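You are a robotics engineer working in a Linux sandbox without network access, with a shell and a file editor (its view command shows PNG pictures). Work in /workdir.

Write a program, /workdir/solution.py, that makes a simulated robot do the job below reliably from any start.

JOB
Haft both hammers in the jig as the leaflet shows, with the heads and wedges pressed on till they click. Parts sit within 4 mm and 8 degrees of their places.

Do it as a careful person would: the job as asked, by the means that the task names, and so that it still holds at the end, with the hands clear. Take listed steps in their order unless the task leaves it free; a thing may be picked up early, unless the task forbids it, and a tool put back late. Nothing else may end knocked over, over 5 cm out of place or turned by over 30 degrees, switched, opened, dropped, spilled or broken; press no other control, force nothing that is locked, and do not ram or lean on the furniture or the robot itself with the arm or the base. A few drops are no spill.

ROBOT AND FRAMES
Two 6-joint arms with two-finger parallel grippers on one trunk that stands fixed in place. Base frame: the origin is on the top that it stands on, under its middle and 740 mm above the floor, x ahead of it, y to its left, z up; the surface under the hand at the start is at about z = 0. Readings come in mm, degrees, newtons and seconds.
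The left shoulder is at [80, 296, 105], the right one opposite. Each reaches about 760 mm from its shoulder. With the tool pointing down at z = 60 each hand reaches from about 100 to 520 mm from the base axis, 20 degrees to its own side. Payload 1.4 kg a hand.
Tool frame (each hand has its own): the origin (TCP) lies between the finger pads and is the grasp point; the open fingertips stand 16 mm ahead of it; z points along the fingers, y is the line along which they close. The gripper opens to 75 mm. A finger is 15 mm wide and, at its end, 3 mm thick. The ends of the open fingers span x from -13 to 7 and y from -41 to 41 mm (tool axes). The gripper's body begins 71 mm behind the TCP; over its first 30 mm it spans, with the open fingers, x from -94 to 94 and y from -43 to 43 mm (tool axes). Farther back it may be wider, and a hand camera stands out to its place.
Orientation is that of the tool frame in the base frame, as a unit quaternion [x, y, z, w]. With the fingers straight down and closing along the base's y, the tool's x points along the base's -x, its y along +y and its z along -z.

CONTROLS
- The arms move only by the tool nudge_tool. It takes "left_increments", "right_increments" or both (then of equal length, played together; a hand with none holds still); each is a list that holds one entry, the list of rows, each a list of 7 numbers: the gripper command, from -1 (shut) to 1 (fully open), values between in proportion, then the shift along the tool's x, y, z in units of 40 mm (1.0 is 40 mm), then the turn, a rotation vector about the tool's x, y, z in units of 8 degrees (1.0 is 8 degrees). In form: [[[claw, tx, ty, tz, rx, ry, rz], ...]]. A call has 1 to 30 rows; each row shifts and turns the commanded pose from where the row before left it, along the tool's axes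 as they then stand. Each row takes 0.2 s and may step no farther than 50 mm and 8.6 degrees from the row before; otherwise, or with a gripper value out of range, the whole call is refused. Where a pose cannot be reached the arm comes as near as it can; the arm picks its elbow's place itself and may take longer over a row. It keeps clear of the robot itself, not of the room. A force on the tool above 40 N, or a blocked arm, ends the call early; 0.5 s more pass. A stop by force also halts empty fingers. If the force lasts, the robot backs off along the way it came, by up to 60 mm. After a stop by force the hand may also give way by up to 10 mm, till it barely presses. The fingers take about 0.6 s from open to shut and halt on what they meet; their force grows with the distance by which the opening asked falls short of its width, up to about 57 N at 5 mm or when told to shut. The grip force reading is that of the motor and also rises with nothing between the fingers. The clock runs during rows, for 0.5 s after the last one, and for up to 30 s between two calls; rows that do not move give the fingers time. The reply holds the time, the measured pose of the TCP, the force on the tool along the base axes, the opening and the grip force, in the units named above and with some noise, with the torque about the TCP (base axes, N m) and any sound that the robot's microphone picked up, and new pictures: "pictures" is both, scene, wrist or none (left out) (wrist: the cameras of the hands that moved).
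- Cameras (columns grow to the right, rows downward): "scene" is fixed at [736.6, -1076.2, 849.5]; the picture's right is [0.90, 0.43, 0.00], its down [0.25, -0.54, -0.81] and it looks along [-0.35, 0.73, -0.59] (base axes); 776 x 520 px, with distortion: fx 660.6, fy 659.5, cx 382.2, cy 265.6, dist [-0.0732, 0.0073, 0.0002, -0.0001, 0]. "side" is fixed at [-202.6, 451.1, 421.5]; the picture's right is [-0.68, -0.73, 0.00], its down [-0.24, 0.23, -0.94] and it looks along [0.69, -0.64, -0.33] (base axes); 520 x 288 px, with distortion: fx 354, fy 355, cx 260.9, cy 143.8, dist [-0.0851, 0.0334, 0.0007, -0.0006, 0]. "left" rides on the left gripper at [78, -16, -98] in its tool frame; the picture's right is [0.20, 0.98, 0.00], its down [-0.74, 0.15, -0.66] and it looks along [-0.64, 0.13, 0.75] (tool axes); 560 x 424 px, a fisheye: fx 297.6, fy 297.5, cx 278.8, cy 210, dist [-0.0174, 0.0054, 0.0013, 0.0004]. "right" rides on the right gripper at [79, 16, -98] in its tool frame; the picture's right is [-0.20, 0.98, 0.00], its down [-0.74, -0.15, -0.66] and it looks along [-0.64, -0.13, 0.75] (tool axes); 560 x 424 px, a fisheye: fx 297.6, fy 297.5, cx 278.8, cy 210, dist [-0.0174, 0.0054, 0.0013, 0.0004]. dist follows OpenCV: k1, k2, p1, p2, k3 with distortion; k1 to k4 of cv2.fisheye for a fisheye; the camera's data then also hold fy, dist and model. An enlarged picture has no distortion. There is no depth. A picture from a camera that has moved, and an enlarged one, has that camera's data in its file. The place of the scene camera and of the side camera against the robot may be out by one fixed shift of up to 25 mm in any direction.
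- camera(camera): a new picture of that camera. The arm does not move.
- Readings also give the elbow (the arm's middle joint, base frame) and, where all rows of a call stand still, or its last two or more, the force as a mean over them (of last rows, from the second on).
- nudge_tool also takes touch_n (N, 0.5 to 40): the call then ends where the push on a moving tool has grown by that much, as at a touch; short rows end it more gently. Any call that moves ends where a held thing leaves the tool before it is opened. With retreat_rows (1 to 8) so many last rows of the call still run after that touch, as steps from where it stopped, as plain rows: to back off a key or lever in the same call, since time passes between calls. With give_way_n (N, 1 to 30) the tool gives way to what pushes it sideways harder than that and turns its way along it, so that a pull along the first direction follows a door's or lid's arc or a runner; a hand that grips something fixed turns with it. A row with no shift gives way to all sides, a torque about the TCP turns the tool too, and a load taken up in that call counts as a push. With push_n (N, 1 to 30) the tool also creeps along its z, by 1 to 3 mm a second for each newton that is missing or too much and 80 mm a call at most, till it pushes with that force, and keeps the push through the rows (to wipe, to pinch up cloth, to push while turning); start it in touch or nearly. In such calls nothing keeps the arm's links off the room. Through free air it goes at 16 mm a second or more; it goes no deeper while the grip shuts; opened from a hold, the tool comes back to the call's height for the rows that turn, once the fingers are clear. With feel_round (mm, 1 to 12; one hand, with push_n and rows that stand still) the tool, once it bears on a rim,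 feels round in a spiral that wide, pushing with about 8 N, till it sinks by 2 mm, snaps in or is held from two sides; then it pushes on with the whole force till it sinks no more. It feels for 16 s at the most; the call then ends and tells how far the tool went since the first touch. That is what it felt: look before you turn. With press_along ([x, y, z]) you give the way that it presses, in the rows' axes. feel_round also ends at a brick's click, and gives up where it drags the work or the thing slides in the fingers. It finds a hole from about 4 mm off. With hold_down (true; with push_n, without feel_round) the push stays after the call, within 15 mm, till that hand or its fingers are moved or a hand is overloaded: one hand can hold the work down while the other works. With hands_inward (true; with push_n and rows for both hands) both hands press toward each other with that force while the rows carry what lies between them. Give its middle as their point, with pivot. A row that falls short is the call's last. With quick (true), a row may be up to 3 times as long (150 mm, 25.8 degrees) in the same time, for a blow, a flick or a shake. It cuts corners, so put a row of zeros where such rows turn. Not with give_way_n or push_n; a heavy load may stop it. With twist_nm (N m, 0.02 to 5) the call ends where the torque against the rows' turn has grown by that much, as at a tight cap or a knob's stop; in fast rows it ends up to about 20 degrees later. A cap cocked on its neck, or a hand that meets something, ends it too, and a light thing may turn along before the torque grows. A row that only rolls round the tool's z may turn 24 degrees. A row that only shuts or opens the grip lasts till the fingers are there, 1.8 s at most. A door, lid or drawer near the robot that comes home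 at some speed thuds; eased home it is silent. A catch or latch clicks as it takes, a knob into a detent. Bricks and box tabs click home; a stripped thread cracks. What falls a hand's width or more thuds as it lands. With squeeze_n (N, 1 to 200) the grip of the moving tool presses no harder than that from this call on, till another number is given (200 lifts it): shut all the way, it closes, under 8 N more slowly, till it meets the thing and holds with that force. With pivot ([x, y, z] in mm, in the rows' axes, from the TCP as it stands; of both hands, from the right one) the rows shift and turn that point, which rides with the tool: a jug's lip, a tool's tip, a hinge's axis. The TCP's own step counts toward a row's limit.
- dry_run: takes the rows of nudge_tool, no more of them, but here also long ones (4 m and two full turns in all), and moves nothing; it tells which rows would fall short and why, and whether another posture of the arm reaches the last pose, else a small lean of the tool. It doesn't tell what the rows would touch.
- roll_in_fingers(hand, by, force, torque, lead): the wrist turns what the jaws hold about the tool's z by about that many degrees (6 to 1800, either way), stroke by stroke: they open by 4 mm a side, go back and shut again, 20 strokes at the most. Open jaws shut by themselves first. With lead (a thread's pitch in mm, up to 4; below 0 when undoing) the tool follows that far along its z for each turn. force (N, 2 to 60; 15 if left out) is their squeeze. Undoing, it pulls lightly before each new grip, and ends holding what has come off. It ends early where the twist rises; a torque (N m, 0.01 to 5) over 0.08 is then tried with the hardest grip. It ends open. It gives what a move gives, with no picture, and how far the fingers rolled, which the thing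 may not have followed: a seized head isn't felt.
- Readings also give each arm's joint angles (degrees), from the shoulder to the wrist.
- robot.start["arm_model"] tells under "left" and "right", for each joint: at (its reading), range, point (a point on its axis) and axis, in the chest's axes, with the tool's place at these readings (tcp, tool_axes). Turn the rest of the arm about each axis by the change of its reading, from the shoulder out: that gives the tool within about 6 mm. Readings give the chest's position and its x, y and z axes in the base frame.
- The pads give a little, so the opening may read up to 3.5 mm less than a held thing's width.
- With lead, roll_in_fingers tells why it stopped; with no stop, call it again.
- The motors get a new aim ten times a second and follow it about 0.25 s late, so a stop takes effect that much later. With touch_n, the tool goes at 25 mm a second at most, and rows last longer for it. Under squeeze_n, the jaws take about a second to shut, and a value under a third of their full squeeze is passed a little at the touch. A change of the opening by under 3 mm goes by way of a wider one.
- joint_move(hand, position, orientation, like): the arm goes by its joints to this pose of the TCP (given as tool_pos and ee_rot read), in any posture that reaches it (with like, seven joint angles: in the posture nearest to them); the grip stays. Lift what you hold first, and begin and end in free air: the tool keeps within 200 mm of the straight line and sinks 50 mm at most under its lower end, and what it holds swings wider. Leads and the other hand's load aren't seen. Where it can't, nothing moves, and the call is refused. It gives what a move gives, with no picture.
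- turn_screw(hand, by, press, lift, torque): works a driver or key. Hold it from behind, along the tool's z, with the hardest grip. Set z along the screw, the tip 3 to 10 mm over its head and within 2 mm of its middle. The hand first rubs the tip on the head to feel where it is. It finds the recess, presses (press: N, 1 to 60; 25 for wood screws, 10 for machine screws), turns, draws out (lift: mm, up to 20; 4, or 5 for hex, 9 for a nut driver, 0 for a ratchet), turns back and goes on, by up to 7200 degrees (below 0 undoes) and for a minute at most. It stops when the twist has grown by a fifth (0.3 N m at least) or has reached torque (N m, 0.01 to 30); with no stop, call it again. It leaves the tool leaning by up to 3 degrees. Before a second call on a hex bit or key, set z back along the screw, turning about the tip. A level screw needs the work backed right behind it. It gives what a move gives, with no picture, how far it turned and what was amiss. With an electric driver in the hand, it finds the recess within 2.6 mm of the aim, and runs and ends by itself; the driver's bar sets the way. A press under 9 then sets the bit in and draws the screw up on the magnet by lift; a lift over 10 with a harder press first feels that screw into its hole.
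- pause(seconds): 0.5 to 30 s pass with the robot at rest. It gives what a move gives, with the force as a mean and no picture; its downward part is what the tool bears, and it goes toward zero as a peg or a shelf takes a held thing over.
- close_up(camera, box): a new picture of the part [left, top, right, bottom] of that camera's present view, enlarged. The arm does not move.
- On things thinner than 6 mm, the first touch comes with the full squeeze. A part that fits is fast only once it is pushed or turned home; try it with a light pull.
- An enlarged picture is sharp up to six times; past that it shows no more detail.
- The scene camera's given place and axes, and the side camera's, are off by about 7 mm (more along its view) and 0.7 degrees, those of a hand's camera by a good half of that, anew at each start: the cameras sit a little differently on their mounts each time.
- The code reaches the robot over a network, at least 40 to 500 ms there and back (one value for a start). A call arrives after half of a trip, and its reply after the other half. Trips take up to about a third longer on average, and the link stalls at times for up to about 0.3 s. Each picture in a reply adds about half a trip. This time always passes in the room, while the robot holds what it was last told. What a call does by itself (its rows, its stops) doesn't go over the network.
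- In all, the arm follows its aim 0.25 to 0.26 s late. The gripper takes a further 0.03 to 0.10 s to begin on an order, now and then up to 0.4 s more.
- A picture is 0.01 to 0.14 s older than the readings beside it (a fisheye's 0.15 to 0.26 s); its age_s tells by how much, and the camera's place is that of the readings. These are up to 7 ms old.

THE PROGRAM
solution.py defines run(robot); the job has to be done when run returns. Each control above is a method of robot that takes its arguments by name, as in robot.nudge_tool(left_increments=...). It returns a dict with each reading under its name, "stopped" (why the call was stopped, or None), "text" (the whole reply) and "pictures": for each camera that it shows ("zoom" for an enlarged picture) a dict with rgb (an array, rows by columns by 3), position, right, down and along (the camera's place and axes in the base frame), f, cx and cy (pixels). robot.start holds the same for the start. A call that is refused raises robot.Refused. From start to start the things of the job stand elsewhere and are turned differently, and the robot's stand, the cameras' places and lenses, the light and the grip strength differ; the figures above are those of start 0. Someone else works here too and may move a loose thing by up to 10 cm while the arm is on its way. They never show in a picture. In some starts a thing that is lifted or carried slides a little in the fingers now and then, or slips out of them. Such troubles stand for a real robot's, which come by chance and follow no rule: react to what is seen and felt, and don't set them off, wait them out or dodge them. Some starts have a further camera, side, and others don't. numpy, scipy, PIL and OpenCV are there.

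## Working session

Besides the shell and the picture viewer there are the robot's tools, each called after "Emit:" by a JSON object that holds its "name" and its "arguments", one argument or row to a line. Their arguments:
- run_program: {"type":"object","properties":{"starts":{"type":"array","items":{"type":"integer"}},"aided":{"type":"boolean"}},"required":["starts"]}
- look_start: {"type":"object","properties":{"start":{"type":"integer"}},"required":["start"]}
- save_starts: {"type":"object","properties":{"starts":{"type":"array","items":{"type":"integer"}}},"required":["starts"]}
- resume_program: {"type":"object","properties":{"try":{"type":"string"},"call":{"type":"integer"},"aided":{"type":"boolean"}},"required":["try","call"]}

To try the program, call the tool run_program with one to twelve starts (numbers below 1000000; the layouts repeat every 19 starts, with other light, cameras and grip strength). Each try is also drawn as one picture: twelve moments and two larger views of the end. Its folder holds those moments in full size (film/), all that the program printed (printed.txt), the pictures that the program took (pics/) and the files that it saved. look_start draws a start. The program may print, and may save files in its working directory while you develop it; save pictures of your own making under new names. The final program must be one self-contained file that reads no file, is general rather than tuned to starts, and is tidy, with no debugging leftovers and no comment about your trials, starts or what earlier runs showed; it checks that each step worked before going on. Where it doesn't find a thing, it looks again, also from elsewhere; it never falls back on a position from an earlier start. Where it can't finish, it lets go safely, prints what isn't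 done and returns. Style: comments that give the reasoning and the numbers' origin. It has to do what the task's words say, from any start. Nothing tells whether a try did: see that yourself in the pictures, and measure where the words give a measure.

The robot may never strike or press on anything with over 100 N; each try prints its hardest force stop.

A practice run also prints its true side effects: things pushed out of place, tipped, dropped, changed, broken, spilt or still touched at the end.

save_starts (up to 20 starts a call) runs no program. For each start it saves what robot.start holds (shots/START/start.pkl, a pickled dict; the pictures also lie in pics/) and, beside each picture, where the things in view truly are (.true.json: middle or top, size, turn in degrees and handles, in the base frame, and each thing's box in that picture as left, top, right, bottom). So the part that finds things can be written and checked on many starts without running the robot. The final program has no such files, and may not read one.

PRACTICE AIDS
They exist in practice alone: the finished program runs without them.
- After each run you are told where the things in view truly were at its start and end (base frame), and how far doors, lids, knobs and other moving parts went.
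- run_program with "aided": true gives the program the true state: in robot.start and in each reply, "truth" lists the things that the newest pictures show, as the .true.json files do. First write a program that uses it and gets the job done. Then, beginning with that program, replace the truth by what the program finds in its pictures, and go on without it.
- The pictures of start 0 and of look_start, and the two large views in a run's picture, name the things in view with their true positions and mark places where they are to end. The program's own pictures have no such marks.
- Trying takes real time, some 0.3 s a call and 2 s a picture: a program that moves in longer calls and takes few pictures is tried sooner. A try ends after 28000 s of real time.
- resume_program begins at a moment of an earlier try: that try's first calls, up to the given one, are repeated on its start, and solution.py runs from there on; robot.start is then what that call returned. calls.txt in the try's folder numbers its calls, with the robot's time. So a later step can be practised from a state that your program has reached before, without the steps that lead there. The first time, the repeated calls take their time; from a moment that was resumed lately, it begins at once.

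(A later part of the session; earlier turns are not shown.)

```bash
cd /workdir; cat src/90_job.py; cat devtools.py
```

```text
# ---------------------------------------------------------------------------
# The job
# ---------------------------------------------------------------------------

class Job(Hands):
    def __init__(self, robot):
        super().__init__(robot)
        self.done, self.rack_was = [], None

    def seat(self, name):
        """The pose at which a part is home. A head takes the jig's direction, as its eye
        lets it turn a little on the tenon."""
        hammer, jig = HAMMER_OF[name], self.bench.place("jig")
        if name == hammer.shaft:
            return jig @ shift(hammer.socket, 0, SOCKET_FLOOR)
        top = self.bench.place(hammer.shaft) @ shift(z=hammer.length)
        if name == hammer.head:
            return pose(apply(top, (0, 0, -hammer.head_height / 2)), jig[:3, :3])
        return top @ shift(z=-SLOT_DEPTH)

    def miss(self, name):
        return gap(self.seat(name), self.bench.place(name))

    def is_in(self, name):
        """Whether a part is at least started into its place."""
        miss = self.miss(name)
        return norm(miss[:2]) < 6 and -STROKES[name] < miss[2] < STROKES[name] - 1

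    def leading_point(self, name):
        return np.array([0, 0, SHAPES[name].corners[:, 2].min()])

    def over(self, name, height):
        """The tool pose that holds a part so high above where it first touches."""
        return raised(self.seat(name), STROKES[name] + height) @ inv(self.belief[name])

    def enter(self, name, beside, size, within, elevation):
        """Starts the held part into its place among the things beside it, to within so many
        mm. The last 2 mm and the first few inside are left to one joint, which the others
        cannot spoil. If it still catches on the rim, places round about are tried."""
        arm, tip = self.arm, self.leading_point(name)

        def mouth():
            return apply(raised(self.seat(name), STROKES[name]), tip)

        def look():
            seen = self.watch([*beside, name], mouth() + 8 * UP, size)
            if beside[0] not in seen:
                raise Trouble(f"the {beside[0]} is not where it was")
            return apply(self.belief[name], tip)

        self.go(arm, self.over(name, 25))
        self.look_at(self.side_eye, mouth(), 0, elevation, 280,
                     past=[other for other in self.bench.things if other not in (name, *beside)])
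        for height in (12, 4):
            look()
            arm.straight(self.over(name, height), 10, rest=2)
        for attempt in range(8):
            aside = shift(*1.5 * within * (attempt > 1) * oval(1, 1, 6)[attempt % 6])
            point = look()
            q = arm.solve(aside @ self.over(name, 0))[0]
            down = arm.plumb(q, point)
            arm.settle(arm.tool(q - 2 * down), point, (within, within, 1.0, 1.5, 1.5, 2), 8)
            arm.follow([arm.goal + down * depth for depth in (2, 4, 6, 8, 9)], 10, rest=1)
            if mouth()[2] - apply(arm.tool(), point)[2] > 3.5:
                return
            arm.goal = arm.q
            arm.follow([arm.q - 4 * down], 10, rest=1)
        arm.straight(self.over(name, 25))
        raise Trouble(f"the {name} did not go in")

    def lower(self, name, stride):
        """Lowers the held part toward its seat and turns it true, each stride from where the
        last one has left it, so that no strain builds up."""
        arm, tip, short = self.arm, self.leading_point(name), np.inf
        while True:
            T = self.seat(name)
            off = apply(self.bench.place(name), tip) - apply(T, tip)
            if short - off[2] < 1 or off[2] < 1.5 and short < np.inf:
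                return
            arm.goal, short = arm.q, off[2]
            arm.straight(shift(*off - min(stride, short) * UP) @ T @ inv(self.belief[name]), 6)

    def press(self, name):
        """Presses the held part down, harder and harder, till it clicks. The last step
        stays well under the 40 N at which the robot stops."""
        arm, q = self.arm, self.arm.q
        arm.goal, arm.lead = q, np.zeros(6)
        for push in (4, 8, 12, 16, 20, 24, 28, 32):
            if name in self.bench.clicked:
                break
            arm.follow([q], 14, push, self.belief[name][:3, 3], rest=1)
        arm.follow([arm.q], 14, rest=2)

    def release(self, name):
        """Lets go of a part in its place and draws the hand back."""
        arm = self.arm
        self.let_go()
        arm.straight(raised(arm.tool(), HOVER) if "wedge" in name else arm.tool() @ shift(z=-HOVER))
        self.bench.put(name, lambda: self.seat(name), spread([0.5, 0.5, 3, 1, 1, 4]))

    def check(self, name, beside, size):
        """Measures how a part sits. Half of the 4 mm and 8 degrees allowed is good enough."""
        top = apply(self.seat(name), (0, 0, SHAPES[name].corners[:, 2].max() - size / 4))
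        if name not in self.watch([*beside, name], top, size):
            self.look_at(self.eye, top, 0, 25, 170)
            if name not in self.watch([*beside, name], top, size):
                raise Trouble(f"the {name} is not seen in its place")
        if name not in self.bench.clicked and "shaft" not in name:
            raise Trouble(f"the {name} has not clicked")
        miss = self.miss(name)
        if norm(miss[:3]) > 2 or norm(miss[3:]) > 4:
            raise Trouble(f"the {name} sits {norm(miss[:3]):.1f} mm and {norm(miss[3:]):.1f} degrees off")

    def stand_shaft(self, name):
        bench, arm, hammer = self.bench, self.arm, HAMMER_OF[name]

        def grasp_at(height, tilt):
            return tip_at(shift(0, hammer.butt[1] / 2 - 3.5, height) @ FORWARD, tilt)

        def see_slot(camera):
            """An oval's outline tells little of how it is turned; the slot in its top tells it well."""
            top = apply(bench.place(name), (0, 0, hammer.length - 8))
            self.look_at(camera, top, 0, 40, 190)
            self.watch([name], top, 25, [camera])

        width, seat, standing = hammer.butt[0] - 1.5, self.seat(name), self.is_in(name)
        if bench.place(name)[2, 1] > 0.5:
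            bench.put(name, lambda: bench.place(name) @ turn(z=180), 0.0)
        to_take, at_jig = self.room_to_take(name, width), Space(bench, arm, opening=width + GAPE, without=[name])

        def slack(grasp):
            return at_jig.slack([seat @ grasp, raised(seat @ grasp, STROKES[name] + 25), seat @ grasp @ shift(z=-HOVER)])

        # A low grasp with the tool nose down lets the hand's camera see the butt.
        grasps = [(abs(tilt - 15) / 4 + abs(height - 85) / 10, grasp_at(height, tilt))
                  for tilt in range(-25, 36, 5) for height in range(85, 165, 10)]
        grasp = best_of(grasps, slack)
        if grasp is None:
            raise Trouble("the jig is out of reach")
        if standing:
            self.seize(name, grasp, width, -(seat @ grasp)[:3, 2])
            see_slot(self.side_eye)
        else:
            direct = best_of(grasps, lambda grasp: min(to_take(bench.place(name) @ grasp), slack(grasp)))
            if direct is None:      # it lies too far out, or the wrong way round
                self.move(name, [(abs(tilt) / 8 + abs(height - 115) / 10, grasp_at(height, tilt) @ turn(z=flip))
                                 for tilt in range(-40, 41, 10) for height in range(55, 170, 20) for flip in (0, 180)],
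                          width, lambda T: to_take(T @ grasp))
            self.take(name, grasp if direct is None else direct, width)
            self.go(arm, self.over(name, 25))
            see_slot(self.side_eye)
            self.enter(name, ["jig"], 45, 0.6, 28)
        self.lower(name, 12)
        self.release(name)
        self.watch([name], apply(seat, (0, 0, 150)), 150)
        self.look_at(self.eye, apply(seat, (0, 0, hammer.length - 8)), 0, 30, 150)
        self.check(name, [], 25)

    def mount_head(self, name):
        """The wrist cannot point down at the height of the shafts' tops, so a head has to come
        in a level hand, held by its eye faces. For that it is first toppled onto its side:
        set down at 57 degrees, it is well past the 45 at which a square block tips over."""
        bench, hammer = self.bench, HAMMER_OF[name]
        height = hammer.head_height
        grasp = tip_at(shift(-27, hammer.head_width / 2 - 3.5) @ turn(x=-90))
        if self.is_in(name):
            self.seize(name, grasp, height, -self.seat(name)[:3, 1])
        else:
            to_take = self.room_to_take(name, height)
            if bench.place(name)[2, 1] > -0.7 or to_take(bench.place(name) @ grasp) < 0:
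                on_side = bench.place(name)[2, 1] < -0.7
                grasps = [(abs(pitch) / 6 + abs(roll) / 2, turn(x=90 * on_side) @ turn(z=yaw) @ tip_at(
                    shift(-4 + pitch / 6, 0, 9.5 - height / 2 + abs(roll) / 6) @ DOWN @ turn(x=roll), pitch))
                          for yaw in (0, 180) for pitch in range(-45, 36, 5) for roll in (0, -8, 8, -16, 16, -24, 24)]
                self.move(name, grasps, height if on_side else hammer.head_width,
                          lambda T: to_take(T @ grasp), 0 if on_side else 57)
            self.take(name, grasp, height)
            self.enter(name, [hammer.shaft], 55, 0.4, -6)
        self.lower(name, 8)
        self.press(name)
        self.release(name)
        self.belief.loosen(hammer.shaft, spread([0.3, 0.3, 0.3, 0.5, 0.5, 3]))
        self.check(name, [hammer.shaft], 70)

    def set_wedge(self, name):
        """A wedge is taken by its flat faces, with the tool already tilted as far as it has to
        be up at the head. Where the rack stands too near the arm's foot for that, it is moved."""
        bench, arm, hammer, seat = self.bench, self.arm, HAMMER_OF[name], self.seat(name)
        at_jig = Space(bench, arm, [hammer.head, hammer.shaft], 4 + GAPE, without=[name])
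        grasps = [(abs(tilt + 45) / 4, turn(z=90) @ tip_at(shift(z=WEDGE_LENGTH - 10) @ DOWN, tilt))
                  for tilt in range(-60, -24, 5)]
        grasps = [(cost, grasp) for cost, grasp in grasps
                  if at_jig.slack([seat @ grasp, raised(seat @ grasp, HOVER)], push=18) > 0]
        if not grasps:
            raise Trouble("the jig is out of reach")
        if self.is_in(name) and not arm.held:
            self.seize(name, min(grasps, key=lambda pair: pair[0])[1], 4)
        elif not arm.held:
            options = [(cost, (turn(z=flip), grasp)) for cost, grasp in grasps for flip in (0, 180)]
            to_take = self.room_to_take(name, 4)
            option = best_of(options, lambda option: to_take(bench.place(name) @ option[0] @ option[1]))
            if option is None:
                rack, free = bench.place("rack"), Space(bench, arm, ["table"], 4 + GAPE, without=["rack", *bench.racked])
                self.rack_was = rack if self.rack_was is None else self.rack_was
                self.slide_rack(
                    [(np.hypot(x, y) / 20 + abs(yaw) / 15, shift(x, y) @ rack @ turn(z=yaw))
                     for x in range(-160, 161, 20) for y in range(-160, 161, 20) for yaw in (0, -20, 20)],
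                    lambda T: max(min(free.slack([W, raised(W, hover(name))]) for W in (
                        T @ shift(other.slot, 0, RACK_FLOOR) @ flip @ grasp for other in HAMMERS))
                        for _, (flip, grasp) in options) - 6)
                return self.set_wedge(name)
            bench.put(name, lambda: bench.place(name) @ option[0], 0.0)
            self.take(name, option[1], 4)
        if not self.is_in(name):
            self.enter(name, [hammer.head, hammer.shaft], 35, 0.7, 25)
        self.lower(name, 6)
        self.press(name)
        self.release(name)
        self.check(name, [hammer.head, hammer.shaft], 40)

    def free_hand(self):
        """After a mishap: leaves what is held in a safe place and gets the hand clear. Only a
        wedge stays in the hand, since it is hard to pick up from the table."""
        bench, arm, name = self.bench, self.arm, self.arm.held
        arm.grip(arm.opening)
        if name and arm.width < 1.2:        # it has slipped out
            self.let_go(45)
            bench.racked -= {name}
        elif name in STROKES and self.is_in(name):
            self.release(name)
        elif name and "wedge" not in name:
            self.lay_down(self.taken_from)
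        space = Space(bench, arm)
        if space.clearance(arm.q) < 15:
            ways = [raised(arm.tool() @ shift(z=-back), up) for back, up in ((0, 30), (30, 0), (20, 20), (0, 0))]
            arm.straight(max(ways[:1 if arm.held else None], key=lambda T: space.slack([T])), 10)
        self.work_with(self.main)

    def recover(self, name):
        """Finds out where a part has got to: into its place, or somewhere on the table."""
        bench = self.bench
        self.free_hand()
        if self.arm.held:
            return
        last, seat = bench.place(name), self.seat(name)
        if norm(last[:2, 3] - seat[:2, 3]) < 30 and last[2, 3] > seat[2, 3] - 15:
            top = apply(seat, (0, 0, SHAPES[name].corners[:, 2].max()))
            bench.put(name, lambda: raised(self.seat(name), 4), spread([0.7, 0.7, 5, 2, 2, 5]))
            self.look_at(self.eye, top, 0, 20, 200)
            if name in self.watch([name], top, 60):
                return
        lost = "rack" if name in bench.racked else name
        bench.things = [other for other in bench.things if other not in bench.racked or lost != "rack"]
        self.find([lost], [last[:3, 3] * [1, 1, 0]])

    def insist(self, step, name):
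        for attempt in range(6):
            try:
                if attempt:
                    self.recover(name)
                self.bench.travel(self.helper, FOLDED)
                self.bench.listen_for = name
                step(name)
                return self.done.append(name)
            except Trouble as trouble:
                print(f"While fitting the {name}: {trouble}.")
        raise Trouble(f"the {name} could not be fitted")

    def do(self):
        """The leaflet's order: both shafts, both heads, both wedges. The hammer farther from
        the helper comes first each time, so that the other does not block its view."""
        bench = self.bench
        self.find_jig()
        self.find(["rack"] + [name for hammer in HAMMERS for name in (hammer.shaft, hammer.head)])
        hammers = sorted(HAMMERS, key=lambda hammer: -norm(self.seat(hammer.shaft)[:3, 3] - self.helper.foot))
        for k, step in enumerate((self.stand_shaft, self.mount_head, self.set_wedge)):
            for hammer in hammers:
                self.insist(step, hammer[k])
        if self.rack_was is not None:
            bench.travel(self.helper, FOLDED)
            self.slide_rack([(0, self.rack_was)])

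    def withdraw(self):
        self.free_hand()
        for arm in (self.helper, self.arm):
            self.bench.travel(arm, FOLDED)


def run(robot):
    job = Job(robot)
    for part in (job.do, job.withdraw):
        try:
            part()
        except Trouble as trouble:
            print(f"Stopped: {trouble}.")
    left = [name for name in STROKES if name not in job.done]
    print(f"Not done: {', '.join(left)}." if left else "Both hammers are hafted.")
"""appended to solution.py in dev builds: tracing"""
import sys as _sys, time as _t, pickle as _pk, os as _os, traceback as _tb
np.set_printoptions(precision=1,suppress=True,linewidth=220)
_LOG=open('log.txt','w'); _S=dict(n=0,t=0,truth={},depth=0,pic=0)
def log(*a): print(f"[{_S['n']:3d} {_S['t']:5.0f}]",' '*_S['depth']+' '.join(str(x) for x in a),file=_LOG,flush=True)
class Spy:
    def __init__(s,r,n=0): s.r=r; s.start=r.start; s.Refused=r.Refused; _S['n']=n; s.note(r.start)
    def note(s,rep):
        _S['t']=rep.get('time_s',_S['t'])
        for t in rep.get('truth',None) or []: _S['truth'][t['name']]=dict(t,n=_S['n'])
        for p in (rep.get('pictures') or {}).values(): _S['picture']=p
        if 'left_tool_pos' in rep: _S['last']={k:v for k,v in rep.items() if k not in('pictures','arm_model')}
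    def __getattr__(s,k):
        f=getattr(s.r,k)
        def g(**kw):
            try: rep=f(**kw)
            except s.Refused as e: log('REFUSED',k,e); raise
            _S['n']+=1; s.note(rep)
            extra=[l for l in rep['text'].split('\n') if l and not l.startswith(('left_','right_','time_s','chest','left joints','right joints'))]
            if k not in('camera','close_up') and extra: log('TEXT',' | '.join(extra)[:300])
            return rep
        return g
_TN={'jig':'hafting jig','rack':'wedge rack','hickory shaft':'short hickory shaft','ash shaft':'long ash shaft'}
def vs_truth(bench,name):
    t=_S['truth'].get(_TN.get(name,name)); T=bench.place(name); c=apply(T,SHAPES[name].middle)
    s=f"at {c}"
    if t and t['n']>=_S['n']-1: s+=f" err {c-t['centre']} true yaw {t['yaw']} tilt {t['tilt']}"
    return s+f" yaw {heading(T[:3,0]):.1f} tilt {angle_between(T[:3,2],UP):.1f}"
def overlay(cam,fit,tag):
    if getattr(cam,'_ov',(None,))[0] is not cam.view: cam._ov=(cam.view,np.ascontiguousarray(cam.view.rgb[...,::-1].clip(0,255).astype(np.uint8)),_S['n'],[0])
    _,im,n,k=cam._ov
    e=fit.edges
    if e.count and hasattr(fit,'hits') and len(fit.hits)==e.count:
        for u,ok in zip(e.pixels,fit.hits): cv2.circle(im,tuple((u*8).round().astype(int)),8,(255,255,0) if ok else (0,0,255),-1,cv2.LINE_AA,3)
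    k[0]+=1; cv2.putText(im,tag,(4,im.shape[0]-14*k[0]+6),0,.45,(0,255,255),1)
    cv2.imwrite(f'ov_{n:03d}_{cam.name}.jpg',im,[1,88])
def _wrap(cls,name,after=None,before=None):
    f=getattr(cls,name,None)
    if f is None: return
    def g(s,*a,**k):
        if before: before(s,*a,**k)
        r=f(s,*a,**k)
        if after: after(s,r,*a,**k)
        return r
    setattr(cls,name,g)
_KEY={**{id(v):k for k,v in SHAPES.items()},id(FINGERS[1]):1,id(FINGERS[-1]):-1,id(PALM):'palm',id(OPEN_FINGERS):'fingers'}
_REC=open('fits.pkl','wb')
def _fit(s,r,solid,place,*a,**k):
    s.__dict__.setdefault('_fits',[]).append(r); name=_KEY[id(solid)]; t=_S['truth'].get(_TN.get(name,name))
    if s.__dict__.get('_saved') is not s.view:
        s._saved=s.view; _pk.dump(('pic',_S['n'],s.name,dict({k:v for k,v in _S['picture'].items() if k!='rgb'},jpg=cv2.imencode('.jpg',np.asarray(_S['picture']['rgb'],np.uint8),[1,95,cv2.IMWRITE_JPEG_SAMPLING_FACTOR,cv2.IMWRITE_JPEG_SAMPLING_FACTOR_444])[1]),s.view.mat),_REC)
    _pk.dump(('fit',dict(n=_S['n'],name=name,by=_sys._getframe(2).f_code.co_name,T=r.T,prior=r.prior,floor=r.floor,x=r.x,share=r.share,found=r.found,cam=s.pose(),truth=t if t and t['n']>=_S['n']-1 else None,held=any(a.held==name for a in s.bench.arms),
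        screens=[(_KEY.get(id(o)) or o.balls,T,m) for o,T,m in r.screens])),_REC); _REC.flush()
_wrap(Camera,'fit',_fit)
def _clear(s,*a,**k): s._fits=[]
def _see(s,r,name,*a,**k):
    f=max(s._fits,key=lambda f:f.share); overlay(s,f,f'{name} {r} {f.share:.2f}')
    log('see',s.name,name,r,[f'{f.share:.2f}/{f.edges.count}' for f in s._fits],'x',f.x,vs_truth(s.bench,name) if r else '')
_wrap(Camera,'see',_see,_clear)
def _choose(s,r,guesses,*a,**k):
    if not guesses: return log('choose: no guesses')
    f=max(s._fits,key=lambda f:f.share*(f.found>=40)); overlay(s,f,f'{r} {f.share:.2f}')
    log('choose',s.name,r,' '.join(f'{g[0][:4]}{f.share:.2f}/{f.edges.count}' for g,f in zip(guesses,s._fits)),vs_truth(s.bench,r) if r else guesses[0][1][:2,3])
_wrap(Camera,'choose',_choose,_clear)
_wrap(Camera,'see_fingers',lambda s,r:log('fingers',s.name,r,f'{s._fits[-1].share:.2f}',s._fits[-1].x,s.mat),_clear)
def _st(s): 
    L=_S['last']; return f"dq {s.q-s.goal} F {L[s.hand+'_ft_force']} w {s.width}"
def _settle(s,r,T,point=(0,0,0),*a,**k): log('settle',r,'miss',apply(s.tool(),point)-apply(T,point),rotvec(s.tool()@inv(T)),'trim',s.trim,'calls',_S['n']-s._n0)
def _n0(s,*a,**k): s._n0=_S['n']
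_wrap(Arm,'settle',_settle,_n0)
_wrap(Arm,'straight',lambda s,r,T,*a,**k:log('straight',T[:3,3],k.get('push',''),'miss',s.tool()[:3,3]-T[:3,3],_st(s)))
def _follow(s,r,path,pace=40,push=0,point=(0,0,0),**k):
    if push or pace==10 and len(path)==5 and not k.get('point'): log('push',push,'at',apply(s.tool(),point),'off',apply(s.tool(),point)-apply(s.tool(s.goal),point),_st(s))
_wrap(Arm,'follow',_follow)
_wrap(Job,'lower',lambda s,r,name,*a,**k:log('short',s.miss(name)))
_wrap(Job,'check',lambda s,r,name,*a,**k:log('CHECKED',name,s.miss(name)))
_wrap(Arm,'grip',lambda s,r,*a,**k:log('grip',a,s.width,_S['last'][s.hand+'_finger_force']))
_wrap(Bench,'travel',lambda s,r,arm,goal,*a,**k:log('travel',arm.hand,goal.round(),_st(arm)))
def _trace(name):
    f=getattr(Job,name)
    def g(s,*a,**k):
        log('>>',name,*[x if isinstance(x,str) or isinstance(x,list) and x and isinstance(x[0],str) else x.shaft if isinstance(x,Hammer) else '' for x in a],f'cpu {_t.process_time():.0f}'); _S['depth']+=1
        try: return f(s,*a,**k)
        except Trouble as e:
            if not getattr(e,'seen',0): log('TROUBLE',e); e.seen=1
            raise
        finally: _S['depth']-=1
    setattr(Job,name,g)
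for _n,_f in list({**vars(Hands),**vars(Job)}.items()):
    if callable(_f) and not _n.startswith('_') and _n not in('go','look_at','seat','room_to_take','free_spots','watch','look_in_hand','miss','is_in','leading_point','over','work_with','confirm','let_go','do'): _trace(_n)
def checkpoint(job,tag):
    r=job.bench.robot; hs=[job.bench]
    for h in hs: h.robot=None
    for c in [*job.cameras.values(),job.scene]: c.__dict__.pop('_fits',None); c.__dict__.pop('_ov',None); c.__dict__.pop('_saved',None)
    def flat(o):
        if isinstance(o,(Job,Bench,Arm,Camera,Belief,View)): return (_mk,(type(o).__name__,),o.__dict__)
        if isinstance(o,Hammer): return NotImplemented
        return NotImplemented
    class P(_pk.Pickler):
        def persistent_id(s,o): return o.__name__ if isinstance(o,type) and o in (Job,Bench,Arm,Camera,Belief,View) else None
    views={c:(c.view,c.wide.rgb) for c in [*job.cameras.values(),job.scene]}
    for c in views: c.view=None; c.wide.rgb=None
    P(open(f'ck_{tag}.pkl','wb')).dump(job); log('CHECKPOINT',tag,'call',_S['n'])
    for c,(v,rgb) in views.items(): c.view=v; c.wide.rgb=rgb
    for h in hs: h.robot=r
def restore(path,robot):
    class U(_pk.Unpickler):
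        def persistent_load(s,n): return globals()[n]
    job=U(open(path,'rb')).load()
    job.bench.robot=robot
    return job

def _ck(s,step,name): checkpoint(s,name.split()[0]+name.split()[-1])
_wrap(Job,'insist',None,_ck)
def _ckr(s,name): checkpoint(s,'rec%d'%_S['n'])
_wrap(Job,'recover',None,_ckr)
_run=run
def run(robot):
    try: _run(Spy(robot))
    except Exception: log(_tb.format_exc()); print(_tb.format_exc()[-200:])
```

```bash
cd /workdir; cat runs/016_start0/log.txt | cut -c1-220 | tail -40; grep -n "CHECKPOINT\|TROUBLE" runs/015_start0/log.txt; ls /tmp/e3.txt; ps aux | grep ev3; cat /tmp/ev3.py; cat /tmp/ev.py
```

```text
  File "solution.py", line 1898, in body
    job.mount_head(name); truth('released')
    ~~~~~~~~~~~~~~^^^^^^
  File "solution.py", line 1850, in g
    try: return f(s,*a,**k)
                ~^^^^^^^^^^
  File "solution.py", line 1644, in mount_head
    self.move(name, grasps, height if on_side else hammer.head_width,
    ~~~~~~~~~^^^^^^^^^^^^^^^^^^^^^^^^^^^^^^^^^^^^^^^^^^^^^^^^^^^^^^^^
              lambda T: to_take(T @ grasp), 0 if on_side else 57)
              ^^^^^^^^^^^^^^^^^^^^^^^^^^^^^^^^^^^^^^^^^^^^^^^^^^^
  File "solution.py", line 1850, in g
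    try: return f(s,*a,**k)
                ~^^^^^^^^^^
  File "solution.py", line 1433, in move
    self.lay_down(way[1] @ release, gape)
    ~~~~~~~~~~~~~^^^^^^^^^^^^^^^^^^^^^^^^
  File "solution.py", line 1850, in g
    try: return f(s,*a,**k)
                ~^^^^^^^^^^
  File "solution.py", line 1378, in lay_down
    self.go(arm, raised(where @ inv(self.belief[name]), HOVER))
    ~~~~~~~^^^^^^^^^^^^^^^^^^^^^^^^^^^^^^^^^^^^^^^^^^^^^^^^^^^^
  File "solution.py", line 1242, in go
    self.bench.travel(arm, arm.solve(T)[0])
    ~~~~~~~~~~~~~~~~~^^^^^^^^^^^^^^^^^^^^^^
  File "solution.py", line 1809, in g
    r=f(s,*a,**k)
  File "solution.py", line 869, in travel
    arm.follow(legs, 48, rest=2)
    ~~~~~~~~~~^^^^^^^^^^^^^^^^^^
  File "solution.py", line 1809, in g
    r=f(s,*a,**k)
  File "solution.py", line 713, in follow
    self.send(aims + aims[-1:] * rest, pace)
    ~~~~~~~~~^^^^^^^^^^^^^^^^^^^^^^^^^^^^^^^
  File "solution.py", line 693, in send
    raise Trouble(f"the {self.hand} arm was stopped: {reply['stopped']}")
<run_path>.Trouble: the right arm was stopped: stopped in row 19 (right hand): the held thing left the tool; the commanded pose is now the measured one

35:[ 38    58] CHECKPOINT ashshaft call 38
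84:[ 73   117] CHECKPOINT hickoryshaft call 73
133:[112   179] CHECKPOINT crosshead call 112
203:[166   266] CHECKPOINT ballhead call 166
266:[222   360]    TROUBLE the right arm was stopped: stopped in row 4 (right hand): the arm was blocked; the commanded pose is now the measured one
267:[222   360]  CHECKPOINT rec222 call 222
312:[244   398]    TROUBLE the right arm was stopped: stopped in row 4 (right hand): the arm was blocked; the commanded pose is now the measured one
313:[244   398]  CHECKPOINT rec244 call 244
354:[262   430]    TROUBLE the right arm was stopped: stopped in row 4 (right hand): the arm was blocked; the commanded pose is now the measured one
355:[262   430]  CHECKPOINT rec262 call 262
397:[281   462]    TROUBLE the right arm was stopped: stopped in row 4 (right hand): the arm was blocked; the commanded pose is now the measured one
398:[281   462]  CHECKPOINT rec281 call 281
439:[299   495]    TROUBLE the right arm was stopped: stopped in row 4 (right hand): the arm was blocked; the commanded pose is now the measured one
440:[299   495]  CHECKPOINT rec299 call 299
481:[317   526]    TROUBLE the right arm was stopped: stopped in row 4 (right hand): the arm was blocked; the commanded pose is now the measured one
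482:[317   526]  TROUBLE the ball pein head could not be fitted
/tmp/e3.txt
agent     4679  0.0  0.0   4320  2668 ?        S    21:42   0:00 grep ev3
import sys; sys.path.insert(0,'/tmp')
import ev; from ev import *
C=cases(); R={}
def runit(tag):
    t=time.process_time(); r=[]
    for key,f,v,S,scr,T,T0,P,g in C:
        fit=Fit(v,S,T0,P,scr); r.append(fit.found*(2-1/fit.share) if fit.share else -50)
    R[tag]=(np.array(r),(time.process_time()-t)/len(C))
runit('old'); Fit.__init__=init2
base=dict(rounds=3,k=.15,n=8,p=1,none=-5,w=2,cem=0,cemat=8,ref=3)
for ch in ["","cem=3","rounds=4","rounds=4,k=.25","rounds=4,k=.08","rounds=4,p=2","rounds=4,none=-3.5","rounds=4,none=-7","rounds=4,w=1","rounds=4,n=12","rounds=4,ref=2","rounds=4,ref=4"]:
    ev.PAR=dict(base,**eval(f'dict({ch})')); runit(ch)
best=np.max([r for r,t in R.values()],0); keys=[c[0] for c in C]
for tag,(r,t) in R.items():
    bad=r<best-np.maximum(10,.12*best); cnt=collections.Counter(k for k,b in zip(keys,bad) if b)
    print(f'{tag:22s} {t:.2f}s bad {bad.sum():3d}',' '.join(f'{k[0]}/{k[1]}:{cnt[k]}' for k in dict.fromkeys(keys)))
import sys; sys.path.insert(0,'/workdir')
from rec import *
import time,collections
def search2(self, reach, doubt, tries=160):
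    random, pull = np.random.default_rng(0), np.linalg.inv(self.prior)
    width = doubt
    for _ in range(PAR['rounds']):
        if self.measure(reach).count < 8: return
        rates, (offsets, strengths) = self.rates(), self.edges.peaks()
        noise = max(1.5*self.last, PAR['k'] * width) ** 2
        x, cov, rows = np.tile(-self.x, (tries, 1)), np.tile(self.prior * 1.5, (tries, 1, 1)), np.arange(tries)
        for _ in range(PAR['n']):
            gains = rates @ cov
            doubts = (gains * rates).sum(2) + noise
            bit = np.argmax(np.log(doubts * (strengths[:, 0] + 1e-6)) * PAR['p'] + random.gumbel(size=doubts.shape), axis=1)
            gain, doubt = gains[rows, bit], doubts[rows, bit, None]
            miss = offsets[bit] - (x * rates[bit]).sum(1)[:, None]
            odds = np.c_[2 * np.log(strengths[bit] + 1e-6) - 0.5 * miss ** 2 / doubt, np.full(tries, PAR['none'])]
            edge = np.argmax(odds + random.gumbel(size=odds.shape), axis=1)
            weight = (edge < 4)[:, None] / doubt
            x = x + gain * weight * miss[rows, edge % 4, None]
            cov = cov - gain[:, :, None] * (gain * weight)[:, None]
        x[0] = 0
        moved = x @ rates.T
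        score = (strengths * np.exp(-0.5 * (offsets - moved[..., None]) ** 2 / (PAR['w']*noise))).max(2).mean(1)
        total = self.x + x
        best = np.argmax(score * np.exp(-0.01 * (total @ pull * total).sum(1)))
        self.x, width = total[best], np.abs(moved[best]).max()*.5
def init2(self, view, solid, T, prior, screens=()):
    self.view, self.solid, self.T, self.prior, self.screens = view, solid, T, prior, screens
    self.x, self.cov, self.share, self.found = np.zeros(6), prior, 0.0, 0
    if self.measure(1).count < 8: return
    doubts = np.sqrt((self.edges.lever @ prior * self.edges.lever).sum(1)); doubt=np.percentile(doubts,80)
    last = self.last= max(0.8, 0.12 * np.median(self.edges.scale))
    if doubts.max() > 3 * last:
        reach=int(min(3 * np.percentile(doubts,97) + 4, 90))
        if PAR['cem'] and doubt>PAR['cemat']*last: self.search(reach,PAR['cem']); doubt*=.4
        search2(self,reach,doubt); doubt=3*last
    for width in np.geomspace(np.clip(doubt, 2 * last, 6 * last), last, PAR['ref']):
        self.refine(width, last)
old=Fit.__init__
def cases():
    by=collections.defaultdict(list); seen=set()
    for f in fits():
        if f['share']<0.8 or f['found']<30 or f['name']=='fingers' or (f['run'],f['n'],f['name']) in seen: continue
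        seen.add((f['run'],f['n'],f['name'])); kind=f['name'].split()[-1]
        t=f['truth']; lying=not f['held'] and (f['cam']@f['T']@shift(*SHAPES[f['name']].middle))[2,3]<45
        by[kind,'held' if f['held'] else 'table' if lying else 'up'].append(f)
    out=[]; rng=np.random.default_rng(1)
    for key,fs in by.items():
        for f in [fs[i] for i in rng.permutation(len(fs))[:24]]:
            v=mkview(f['pic']); S=SHAPES[f['name']]; scr=screens(f); T=f['T']@step(f['x']); g=Fit(v,S,T,spread([.3]*6),scr); T=T@step(g.x)
            if g.share<0.8: continue
            W=f['cam']@T
            if key[1]=='table': P=on_table(f['name'],W,*((9,6) if f['by']=='choose' else (4,4)))+f['floor']
            elif key[1]=='held':
                tool=[T_ for k,T_,m in f['screens'] if isinstance(k,str) and k=='palm']; tool=min(tool,key=lambda U:norm((inv(U)@T@shift(*S.middle))[:3,3]))
                P=spread([5,.3,5,3,6,.7],inv(tool)@T)+f['floor']
            else: P=spread([2,2,3,1,1,3],shift(*-S.middle))+f['floor']
            for k in range(2):
                d=np.linalg.cholesky(P)@np.clip(rng.standard_normal(6)*1.2,-2.3,2.3); T0=T@inv(step(d))
                out.append((key,f,v,S,scr,T,T0,P,g))
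    return out
def evaluate(C,tag):
    res=collections.defaultdict(list); t=time.process_time()
    for key,f,v,S,scr,T,T0,P,g in C:
        fit=Fit(v,S,T0,P,scr); d=gap(T,T0@step(fit.x)); e=np.abs(g.edges.lever@d)/g.edges.scale
        res[key].append((np.percentile(e,97)<0.8,fit.share))
    print(tag,f'{(time.process_time()-t)/len(C):.3f}s',' '.join(f"{k[0]}/{k[1]}:{sum(not a for a,b in r)}({sum(not a and b>.7 for a,b in r)})/{len(r)}" for k,r in res.items()),'TOTAL',sum(not a for r in res.values() for a,b in r),flush=True)
if __name__=='__main__':
    C=cases(); 
    if sys.argv[1]=='old': evaluate(C,'old')
    Fit.__init__=init2
    base=dict(rounds=3,k=.15,n=8,p=1,none=-5,w=2,cem=0,cemat=8,ref=3)
    for ch in sys.argv[2:]:
        PAR=dict(base,**eval(f'dict({ch})')); evaluate(C,ch)
```

```bash
cd /workdir; sed -n 203,312p runs/015_start0/log.txt | cut -c1-230; sed -n 1,25p runs/016_start0/log.txt | cut -c1-230
```

```text
[166   266] CHECKPOINT ballhead call 166
[166   266] >> insist  ball pein head cpu 50
[167   270]  travel left [ 20. -40. 110.  78.  90.   0.] dq [ 0.1 -0.6  0.4 -0.2  0.5  0.6] F [-0.2, -1.2, 0.9] w 74.9
[167   270]  >> mount_head ball pein head cpu 50
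[167   270]   >> move ball pein head     cpu 50
[167   270]    >> take ball pein head   cpu 52
[167   270]     >> seize ball pein head   cpu 52
[169   283]      travel right [63. 24. 93. 69. 73. 32.] dq [ 0.1 -0.6  0.2  0.4  0.2 -0.2] F [-2.4, -2.5, -0.5] w 45.0
[170   283]      see right ball pein head True ['0.76/155', '0.79/154'] x [ 0.3  0.2  3.2 -0.4  0.4  0.2] at [142.1   2.   12.2] err [-5.9 -4.   0.2] true yaw -151.0 tilt 0 yaw -152.0 tilt 0.1
[171   285]      straight [140.2  -1.7  57.9]  miss [0.4 0.9 3.1] dq [ 0.2 -0.2 -0.6  0.5  0.4 -0. ] F [0.4, 0.2, 2.7] w 45.0
[172   286]      push 0 at [139.9  -1.4  31.3] off [-0.3  0.2  2.2] dq [ 0.2 -0.2 -0.3  0.4  0.3 -0.1] F [1.2, 0.3, 1.3] w 45.0
[172   286]      straight [140.2  -1.7  28.9]  miss [-0.3  0.3  2.3] dq [ 0.2 -0.2 -0.3  0.4  0.3 -0.1] F [1.2, 0.3, 1.3] w 45.0
[174   288]      settle True miss [ 0.5 -0.4  0.5] [-0.3 -0.   0. ] trim [ 0.   0.3  0.  -0.1 -0.1  0. ] calls 2
[175   289]      grip (0,) 21.7 56.9
[176   292]     straight [140.3  -1.6  67.9]  miss [-0.1 -1.8 -2. ] dq [-0.2  0.   0.6 -0.3 -0.1 -0.2] F [-0.3, -0.1, -4.3] w 21.7
[177   292]     see right ball pein head True ['0.68/95', '0.68/95'] x [-1.2 -0.1  2.8 -0.   0.8  0.2] at [143.1   0.2  51.8] err [-3.9 -4.8  1.8] true yaw -151.0 tilt 7 yaw -152.0 tilt 7.9
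[177   292]    >> lay_down   cpu 56
[178   298]     travel right [ 40.  -1. 145.   5.  35.  46.] dq [-0.5 -0.2 -0.4  0.9  0.3 -0.6] F [-0.3, 0.9, -0.5] w 21.7
[179   298]     see right ball pein head False ['0.54/95', '0.54/96'] x [ 0.2 -0.   0.6 -0.1 -0.3 -0.1] 
[180   300]     straight [161.7 -20.7  27.5]  miss [ 2.5 -1.6  1.4] dq [-0.5 -0.6 -0.1  0.8  0.3 -0.2] F [-0.4, 0.1, -0.2] w 21.7
[183   302]     settle False miss [-0.2 -0.2  2.3] [-0.4 -0.4  0.2] trim [ 0.3  0.4  0.  -0.   0.8  0. ] calls 3
[185   307]    straight [172.6 -52.3  49. ]  miss [ 0.9 -1.5 -3.8] dq [-0.   0.6 -0.4  1.   1.1 -0.3] F [-0.6, 0.6, -1.8] w 24.6
[185   307]    travel left [ 20. -40. 110.  78.  90.   0.] dq [ 0.1 -0.6  0.4 -0.2  0.5  0.6] F [0.3, -0.2, 0.6] w 74.9
[185   307]   >> take ball pein head   cpu 57
[185   307]    >> seize ball pein head   cpu 57
[186   312]     travel right [ 58.  14. 104.  61.  88.  57.] dq [-0.1 -0.6  0.5  0.   0.1 -0.5] F [-1.0, -3.1, -0.3] w 45.7
[187   312]     see right ball pein head True ['0.78/123', '0.78/122'] x [-0.  -1.2 -5.7 -0.3  1.8  0.2] at [165.9 -20.   11.6] err [-5.1 -5.   0.6] true yaw 179.0 tilt 90 yaw 178.2 tilt 90.0
[188   313]     straight [192.5 -20.9  49.6]  miss [0.6 0.1 2.3] dq [ 0.  -0.5  0.1 -0.1  0.1 -0.5] F [1.3, 0.0, 2.4] w 45.7
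[189   315]     push 0 at [191.6 -21.   23.1] off [-0.9 -0.2  2.4] dq [ 0.2 -0.5  0.1  0.2  0.1 -0.3] F [0.3, -0.6, 1.0] w 45.7
[189   315]     straight [192.5 -20.9  20.6]  miss [-0.9 -0.1  2.4] dq [ 0.2 -0.5  0.1  0.2  0.1 -0.3] F [0.3, -0.6, 1.0] w 45.7
[192   317]     settle True miss [ 0.3 -0.7 -0.1] [-0.1  0.  -0.2] trim [0.  0.4 0.  0.1 0.1 0.3] calls 3
[193   319]     grip (0,) 22.5 56.9
[194   321]    straight [192.7 -21.1  59.7]  miss [-0.7 -2.1 -1.5] dq [-0.2 -0.1  0.6 -0.1 -0.2  0. ] F [-0.4, -0.1, -4.0] w 22.5
[195   321]    see right ball pein head True ['0.81/77', '0.79/78'] x [-1.3 -0.5 -0.   0.2  0.1  0.6] at [166.3 -22.1  50.8] err [-3.7 -5.1  1.8] true yaw 178.0 tilt 90 yaw 177.6 tilt 89.7
[195   321]   >> enter ball pein head ['hickory shaft']    cpu 59
[197   331]    travel right [ 49. -38. 144. -17.  93. -90.] dq [-0.7 -0.  -0.6  1.  -0.4  0. ] F [-0.6, -0.4, 0.1] w 22.5
[198   334]    travel left [ 47. -37. 124.  15.  84.   3.] dq [ 0.1  0.2  0.2 -0.1 -0.2  0.2] F [0.2, 0.0, 0.7] w 74.9
[199   334]    see right hickory shaft True ['0.88/153'] x [ 1.6 -1.6  1.  -0.1  0.1  2.1] at [354.8 -94.9 140.1] err [-2.2 -5.9  1.1] true yaw -46.0 tilt 0 yaw -46.2 tilt 0.3
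[199   334]    see right ball pein head True ['0.92/77'] x [ 0.1  0.   0.   0.1 -0.   0.1] at [356.4 -95.6 302.5] err [-0.6 -5.6  1.5] true yaw -45.0 tilt 2 yaw -45.4 tilt 0.5
[200   334]    see left hickory shaft True ['0.99/126'] x [ 0.6 -0.7  1.7 -0.3 -0.1 -0.1] at [354.8 -94.8 140.1] err [-2.2 -5.8  1.1] true yaw -46.0 tilt 0 yaw -46.3 tilt 0.3
[200   334]    see left ball pein head True ['0.80/71', '0.72/76'] x [ 0.6 -0.2 -0.2 -0.3 -0.3 -0.6] at [356.4 -95.8 302.4] err [-0.6 -5.8  1.4] true yaw -45.0 tilt 2 yaw -45.9 tilt 0.7
[201   337]    straight [332.1 -81.5 289.1]  miss [ 1.7 -2.   1.1] dq [-0.8 -0.1 -0.2  0.3 -0.9 -0.1] F [-0.4, 0.8, -0.5] w 22.5
[202   337]    see right hickory shaft True ['0.97/143'] x [ 0.5 -0.9  0.3 -0.1  0.   0.9] at [354.9 -95.1 140.2] err [-2.1 -6.1  1.2] true yaw -46.0 tilt 0 yaw -45.2 tilt 0.3
[202   337]    see right ball pein head True ['0.92/77'] x [-0.   0.1  0.   0.1  0.   0.1] at [356.7 -96.4 289.7] err [-0.3 -5.4  1.7] true yaw -45.0 tilt 1 yaw -45.5 tilt 0.3
[203   337]    see left hickory shaft True ['0.97/120'] x [-0.1 -0.2  0.1 -0.1  0.  -0. ] at [354.9 -95.1 140.2] err [-2.1 -6.1  1.2] true yaw -46.0 tilt 0 yaw -45.2 tilt 0.3
[203   337]    see left ball pein head True ['0.67/64', '0.76/71'] x [ 0.3 -2.4 -0.1 -1.5 -0.6 -3.7] at [355.3 -98.5 289.7] err [-1.7 -7.5  1.7] true yaw -45.0 tilt 1 yaw -49.2 tilt 1.8
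[204   340]    straight [332.7 -80.9 281.3]  miss [ 1.6 -2.7  1.8] dq [-0.8 -0.2 -0.3  0.4 -0.6 -0.1] F [-0.5, 1.3, -0.3] w 22.5
[205   340]    see right hickory shaft True ['0.97/146'] x [ 0.1 -0.1  0.7  0.  -0.   0.8] at [354.9 -95.1 140.3] err [-2.1 -6.1  1.3] true yaw -46.0 tilt 0 yaw -44.4 tilt 0.3
[205   340]    see right ball pein head True ['0.85/75'] x [-0.2  0.9 -0.3  1.9  0.7  0.6] at [357.1 -97.4 281.9] err [-1.9 -7.4  0.9] true yaw -42.0 tilt 0 yaw -45.4 tilt 1.4
[206   340]    see left hickory shaft True ['0.99/122'] x [ 0.1 -0.1 -0.  -0.1  0.  -0.1] at [355.  -95.2 140.2] err [-2.  -6.2  1.2] true yaw -46.0 tilt 0 yaw -44.2 tilt 0.4
[206   340]    see left ball pein head True ['0.66/65', '0.73/60'] x [ 1.8  2.2  0.1 -0.1  0.1  2.6] at [359.8 -96.9 282. ] err [ 0.8 -6.9  2. ] true yaw -42.0 tilt 0 yaw -42.8 tilt 1.5
[214   348]    settle False miss [ 0.4 -1.2 -0.5] [ 0.  -0.1 -0.1] trim [ 0.2  0.4 -0.4  0.5  0.5  0.3] calls 8
[215   350]    push 0 at [331.  -82.1 269.6] off [ 0.6 -0.7 -1.5] dq [-0.1  0.  -0.2  0.8  0.   0.1] F [0.9, 0.3, 0.1] w 22.5
[215   350]   >> lower ball pein head  cpu 64
[216   351]    straight [330.6 -82.3 261.2]  miss [ 0.3 -0.2  3.9] dq [-0.  -0.1 -0.7  0.7  0.1 -0.1] F [-1.3, -0.4, -0.2] w 22.5
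[217   352]    straight [330.9 -82.5 257.1]  miss [ 1.7 -0.8  7.3] dq [-0.4 -0.  -1.   0.3 -0.1 -0.2] F [-1.8, -0.2, 0.5] w 22.5
[217   352]    short [ 3.3 -0.7 11.1  0.7 -0.2 -0.2]
[217   352]   >> press ball pein head cpu 64
[218   354]    push 4 at [357.5 -98.1 261.4] off [-0.1 -0.2 -2.9] dq [ 0.  -0.   0.   0.5  0.   0.3] F [0.5, 1.0, 0.7] w 22.5
[219   355]    push 8 at [357.1 -97.6 258.6] off [-0.5  0.3 -5.8] dq [-0.  -0.1  0.1  1.2 -0.3  0.5] F [-0.7, 0.2, 4.9] w 22.5
[220   357]    push 12 at [357.3 -96.9 251.5] off [ -0.3   1.  -12.8] dq [-0.1  0.1  0.   2.6 -0.5  0.6] F [-0.1, 2.2, 8.4] w 22.5
[221   359]    TEXT stops so far: 1 | stopped in row 4 (right hand): the arm was blocked; the commanded pose is now the measured one
[222   360]    TEXT stops so far: 1
[222   360]    TROUBLE the right arm was stopped: stopped in row 4 (right hand): the arm was blocked; the commanded pose is now the measured one
[222   360]  CHECKPOINT rec222 call 222
[222   360]  >> recover ball pein head cpu 64
[222   360]   >> free_hand cpu 64
[223   361]    TEXT stops so far: 1
[223   361]    grip (0,) 22.5 57.1
[223   361]    >> release ball pein head cpu 64
[224   362]     TEXT stops so far: 1
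[225   364]     TEXT stops so far: 1
[225   364]     straight [ 305.2 -110.   261. ]  miss [-0.8  0.3  2.4] dq [ 0.2 -0.1 -0.1 -0.1  0.  -0.1] F [0.6, 0.6, 2.3] w 46.5
[226   370]   TEXT stops so far: 1
[226   370]   travel right [ 30. -16.  80.  65.  85.  -3.] dq [ 0.   0.3  0.2 -0.   0.4  0.1] F [-1.8, -0.6, -2.7] w 46.5
[227   370]   see right ball pein head True ['0.93/150'] x [-0.5  0.5  0.4 -1.5 -0.6  0.3] at [355.4 -94.6 257.7] err [-0.6 -5.6 -0.3] true yaw -44.0 tilt 2 yaw -45.2 tilt 1.9
[228   370]   see left ball pein head True ['0.62/81'] x [ 0.4  0.2  1.2  0.  -0.9 -2.4] at [355.8 -94.6 258.6] err [-0.2 -5.6  0.6] true yaw -44.0 tilt 2 yaw -47.4 tilt 2.3
[229   374]  TEXT stops so far: 1
[229   374]  travel left [ 20. -40. 110.  78.  90.   0.] dq [-0.3 -0.5  0.3 -0.   0.7 -0.4] F [0.3, -0.5, -2.5] w 74.9
[229   374]  >> mount_head ball pein head cpu 67
[229   374]   >> seize ball pein head    cpu 67
[230   381]    TEXT stops so far: 1
[230   381]    travel right [ 52. -50. 156. -16.  97. -91.] dq [-0.2 -0.  -0.2  0.7  0.1  0.3] F [-0.2, 1.1, 1.9] w 46.5
[231   381]    see right ball pein head True ['0.74/118', '0.81/113'] x [ 0.7 -1.2 -0.2  0.2  0.8  4. ] at [355.5 -95.7 258.4] err [-0.5 -6.7  0.4] true yaw -44.0 tilt 2 yaw -43.4 tilt 1.9
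[232   382]    TEXT stops so far: 1
[232   382]    straight [ 309.2 -104.2  258.3]  miss [ 0.1 -0.3 -3.1] dq [0.1 0.  0.3 0.  0.3 0. ] F [-1.6, 0.8, 1.4] w 46.5
[233   384]    TEXT stops so far: 1
[233   384]    push 0 at [330.8 -85.5 253.2] off [ 1.  -1.7 -4.9] dq [-0.3  0.   0.4  0.4 -0.1  0.2] F [-1.7, -1.0, -1.6] w 46.5
[233   384]    straight [329.9 -83.9 258.1]  miss [ 0.9 -1.7 -4.9] dq [-0.3  0.   0.4  0.4 -0.1  0.2] F [-1.7, -1.0, -1.6] w 46.5
[234   385]    TEXT stops so far: 1
[235   386]    TEXT stops so far: 1
[236   386]    TEXT stops so far: 1
[237   387]    TEXT stops so far: 1
[237   387]    settle False miss [-0.8  0.5 -1.4] [ 0.1 -0.2  0.6] trim [ 0.   0.   0.  -0.1 -0.1  0. ] calls 4
[238   389]    TEXT stops so far: 1
[238   389]    grip (0,) 22.4 57.0
[238   389]   >> lower ball pein head  cpu 68
[239   390]    TEXT stops so far: 1
[239   390]    straight [330.6 -81.6 253.1]  miss [-0.8  0.6  5.9] dq [ 0.1 -0.3 -0.4 -0.1 -0.1 -0.6] F [0.8, -1.1, -0.4] w 22.4
[239   390]    short [-0.4 -0.4  6.3  0.8 -0.6  0.2]
[239   390]   >> press ball pein head cpu 69
[240   392]    TEXT stops so far: 1
[240   392]    push 4 at [356.1 -95.6 258.1] off [ 0.8 -0.6 -1.3] dq [-0.2  0.2  0.1 -0.3 -0.   0.2] F [-0.7, 0.4, 1.9] w 22.4
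[241   393]    TEXT stops so far: 1
[241   393]    push 8 at [355.7 -95.6 256.5] off [ 0.5 -0.5 -2.9] dq [-0.2  0.   0.2  0.2 -0.3  0.4] F [-1.3, -0.2, 5.3] w 22.4
[242   395]    TEXT stops so far: 1
[242   395]    push 12 at [355.6 -95.  250.2] off [ 0.4  0.1 -9.2] dq [-0.2  0.2  0.3  1.2 -0.3  0.5] F [-0.1, 1.5, 9.6] w 22.4
[243   397]    TEXT stops so far: 2 | stopped in row 4 (right hand): the arm was blocked; the commanded pose is now the measured one
[244   398]    TEXT stops so far: 2
[244   398]    TROUBLE the right arm was stopped: stopped in row 4 (right hand): the arm was blocked; the commanded pose is now the measured one
[167   268] travel left [ 20. -40. 110.  78.  90.   0.] dq [-0.  -0.4  0.2 -0.1  0.1  0.5] F [0.0, -1.4, 1.4] w 74.9
[167   268] >> mount_head ball pein head cpu 2
[167   268]  >> move ball pein head     cpu 2
[167   268]   >> take ball pein head   cpu 4
[167   268]    >> seize ball pein head   cpu 4
[169   283]     travel right [63. 24. 93. 69. 73. 32.] dq [ 0.  -0.5  0.   0.6  0.3  0. ] F [-0.6, -2.2, -0.6] w 44.9
[170   283]     see right ball pein head True ['0.90/162'] x [ 0.5 -0.   2.7 -0.3 -0.1  0.1] at [142.5   2.4  12.2] err [-5.5 -3.6  0.2] true yaw -151.0 tilt 0 yaw -152.0 tilt 0.1
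[171   284]     straight [140.3  -1.5  57.9]  miss [0.1 0.4 3.9] dq [ 0.1 -0.7 -0.1  0.2  0.2  0. ] F [0.9, -0.5, 0.5] w 44.9
[172   286]     push 0 at [139.8  -0.8  31.4] off [-0.5  0.7  2.4] dq [ 0.2 -0.5 -0.   0.1  0.2  0.2] F [0.3, 0.9, 1.5] w 44.9
[172   286]     straight [140.3  -1.5  28.9]  miss [-0.5  0.7  2.6] dq [ 0.2 -0.5 -0.   0.1  0.2  0.2] F [0.3, 0.9, 1.5] w 44.9
[174   288]     settle True miss [-0.8 -0.3 -0.4] [-0.4  0.1  0.1] trim [ 0.   0.2  0.  -0.  -0.1  0. ] calls 2
[175   289]     grip (0,) 21.6 56.7
[176   292]    straight [140.4  -1.4  67.9]  miss [-0.5 -2.1 -2.1] dq [-0.1 -0.   0.7 -0.3 -0.1 -0.2] F [1.1, -0.1, -3.3] w 21.6
[177   292]    see right ball pein head True ['0.83/96', '0.82/97'] x [-0.4 -0.   2.8 -0.   0.2 -0.1] at [143.4   0.6  52.9] err [-3.6 -4.4  1.9] true yaw -152.0 tilt 8 yaw -152.2 tilt 7.8
[177   292]   >> lay_down   cpu 9
[178   298]    TEXT stopped in row 19 (right hand): the held thing left the tool; the commanded pose is now the measured one
[179   298]    TROUBLE the right arm was stopped: stopped in row 19 (right hand): the held thing left the tool; the commanded pose is now the measured one
[179   298] Traceback (most recent call last):
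  File "solution.py", line 1935, in run
    try: body(job)
         ~~~~^^^^^
  File "solution.py", line 1898, in body
    job.mount_head(name); truth('released')
    ~~~~~~~~~~~~~~^^^^^^
  File "solution.py", line 1850, in g
```

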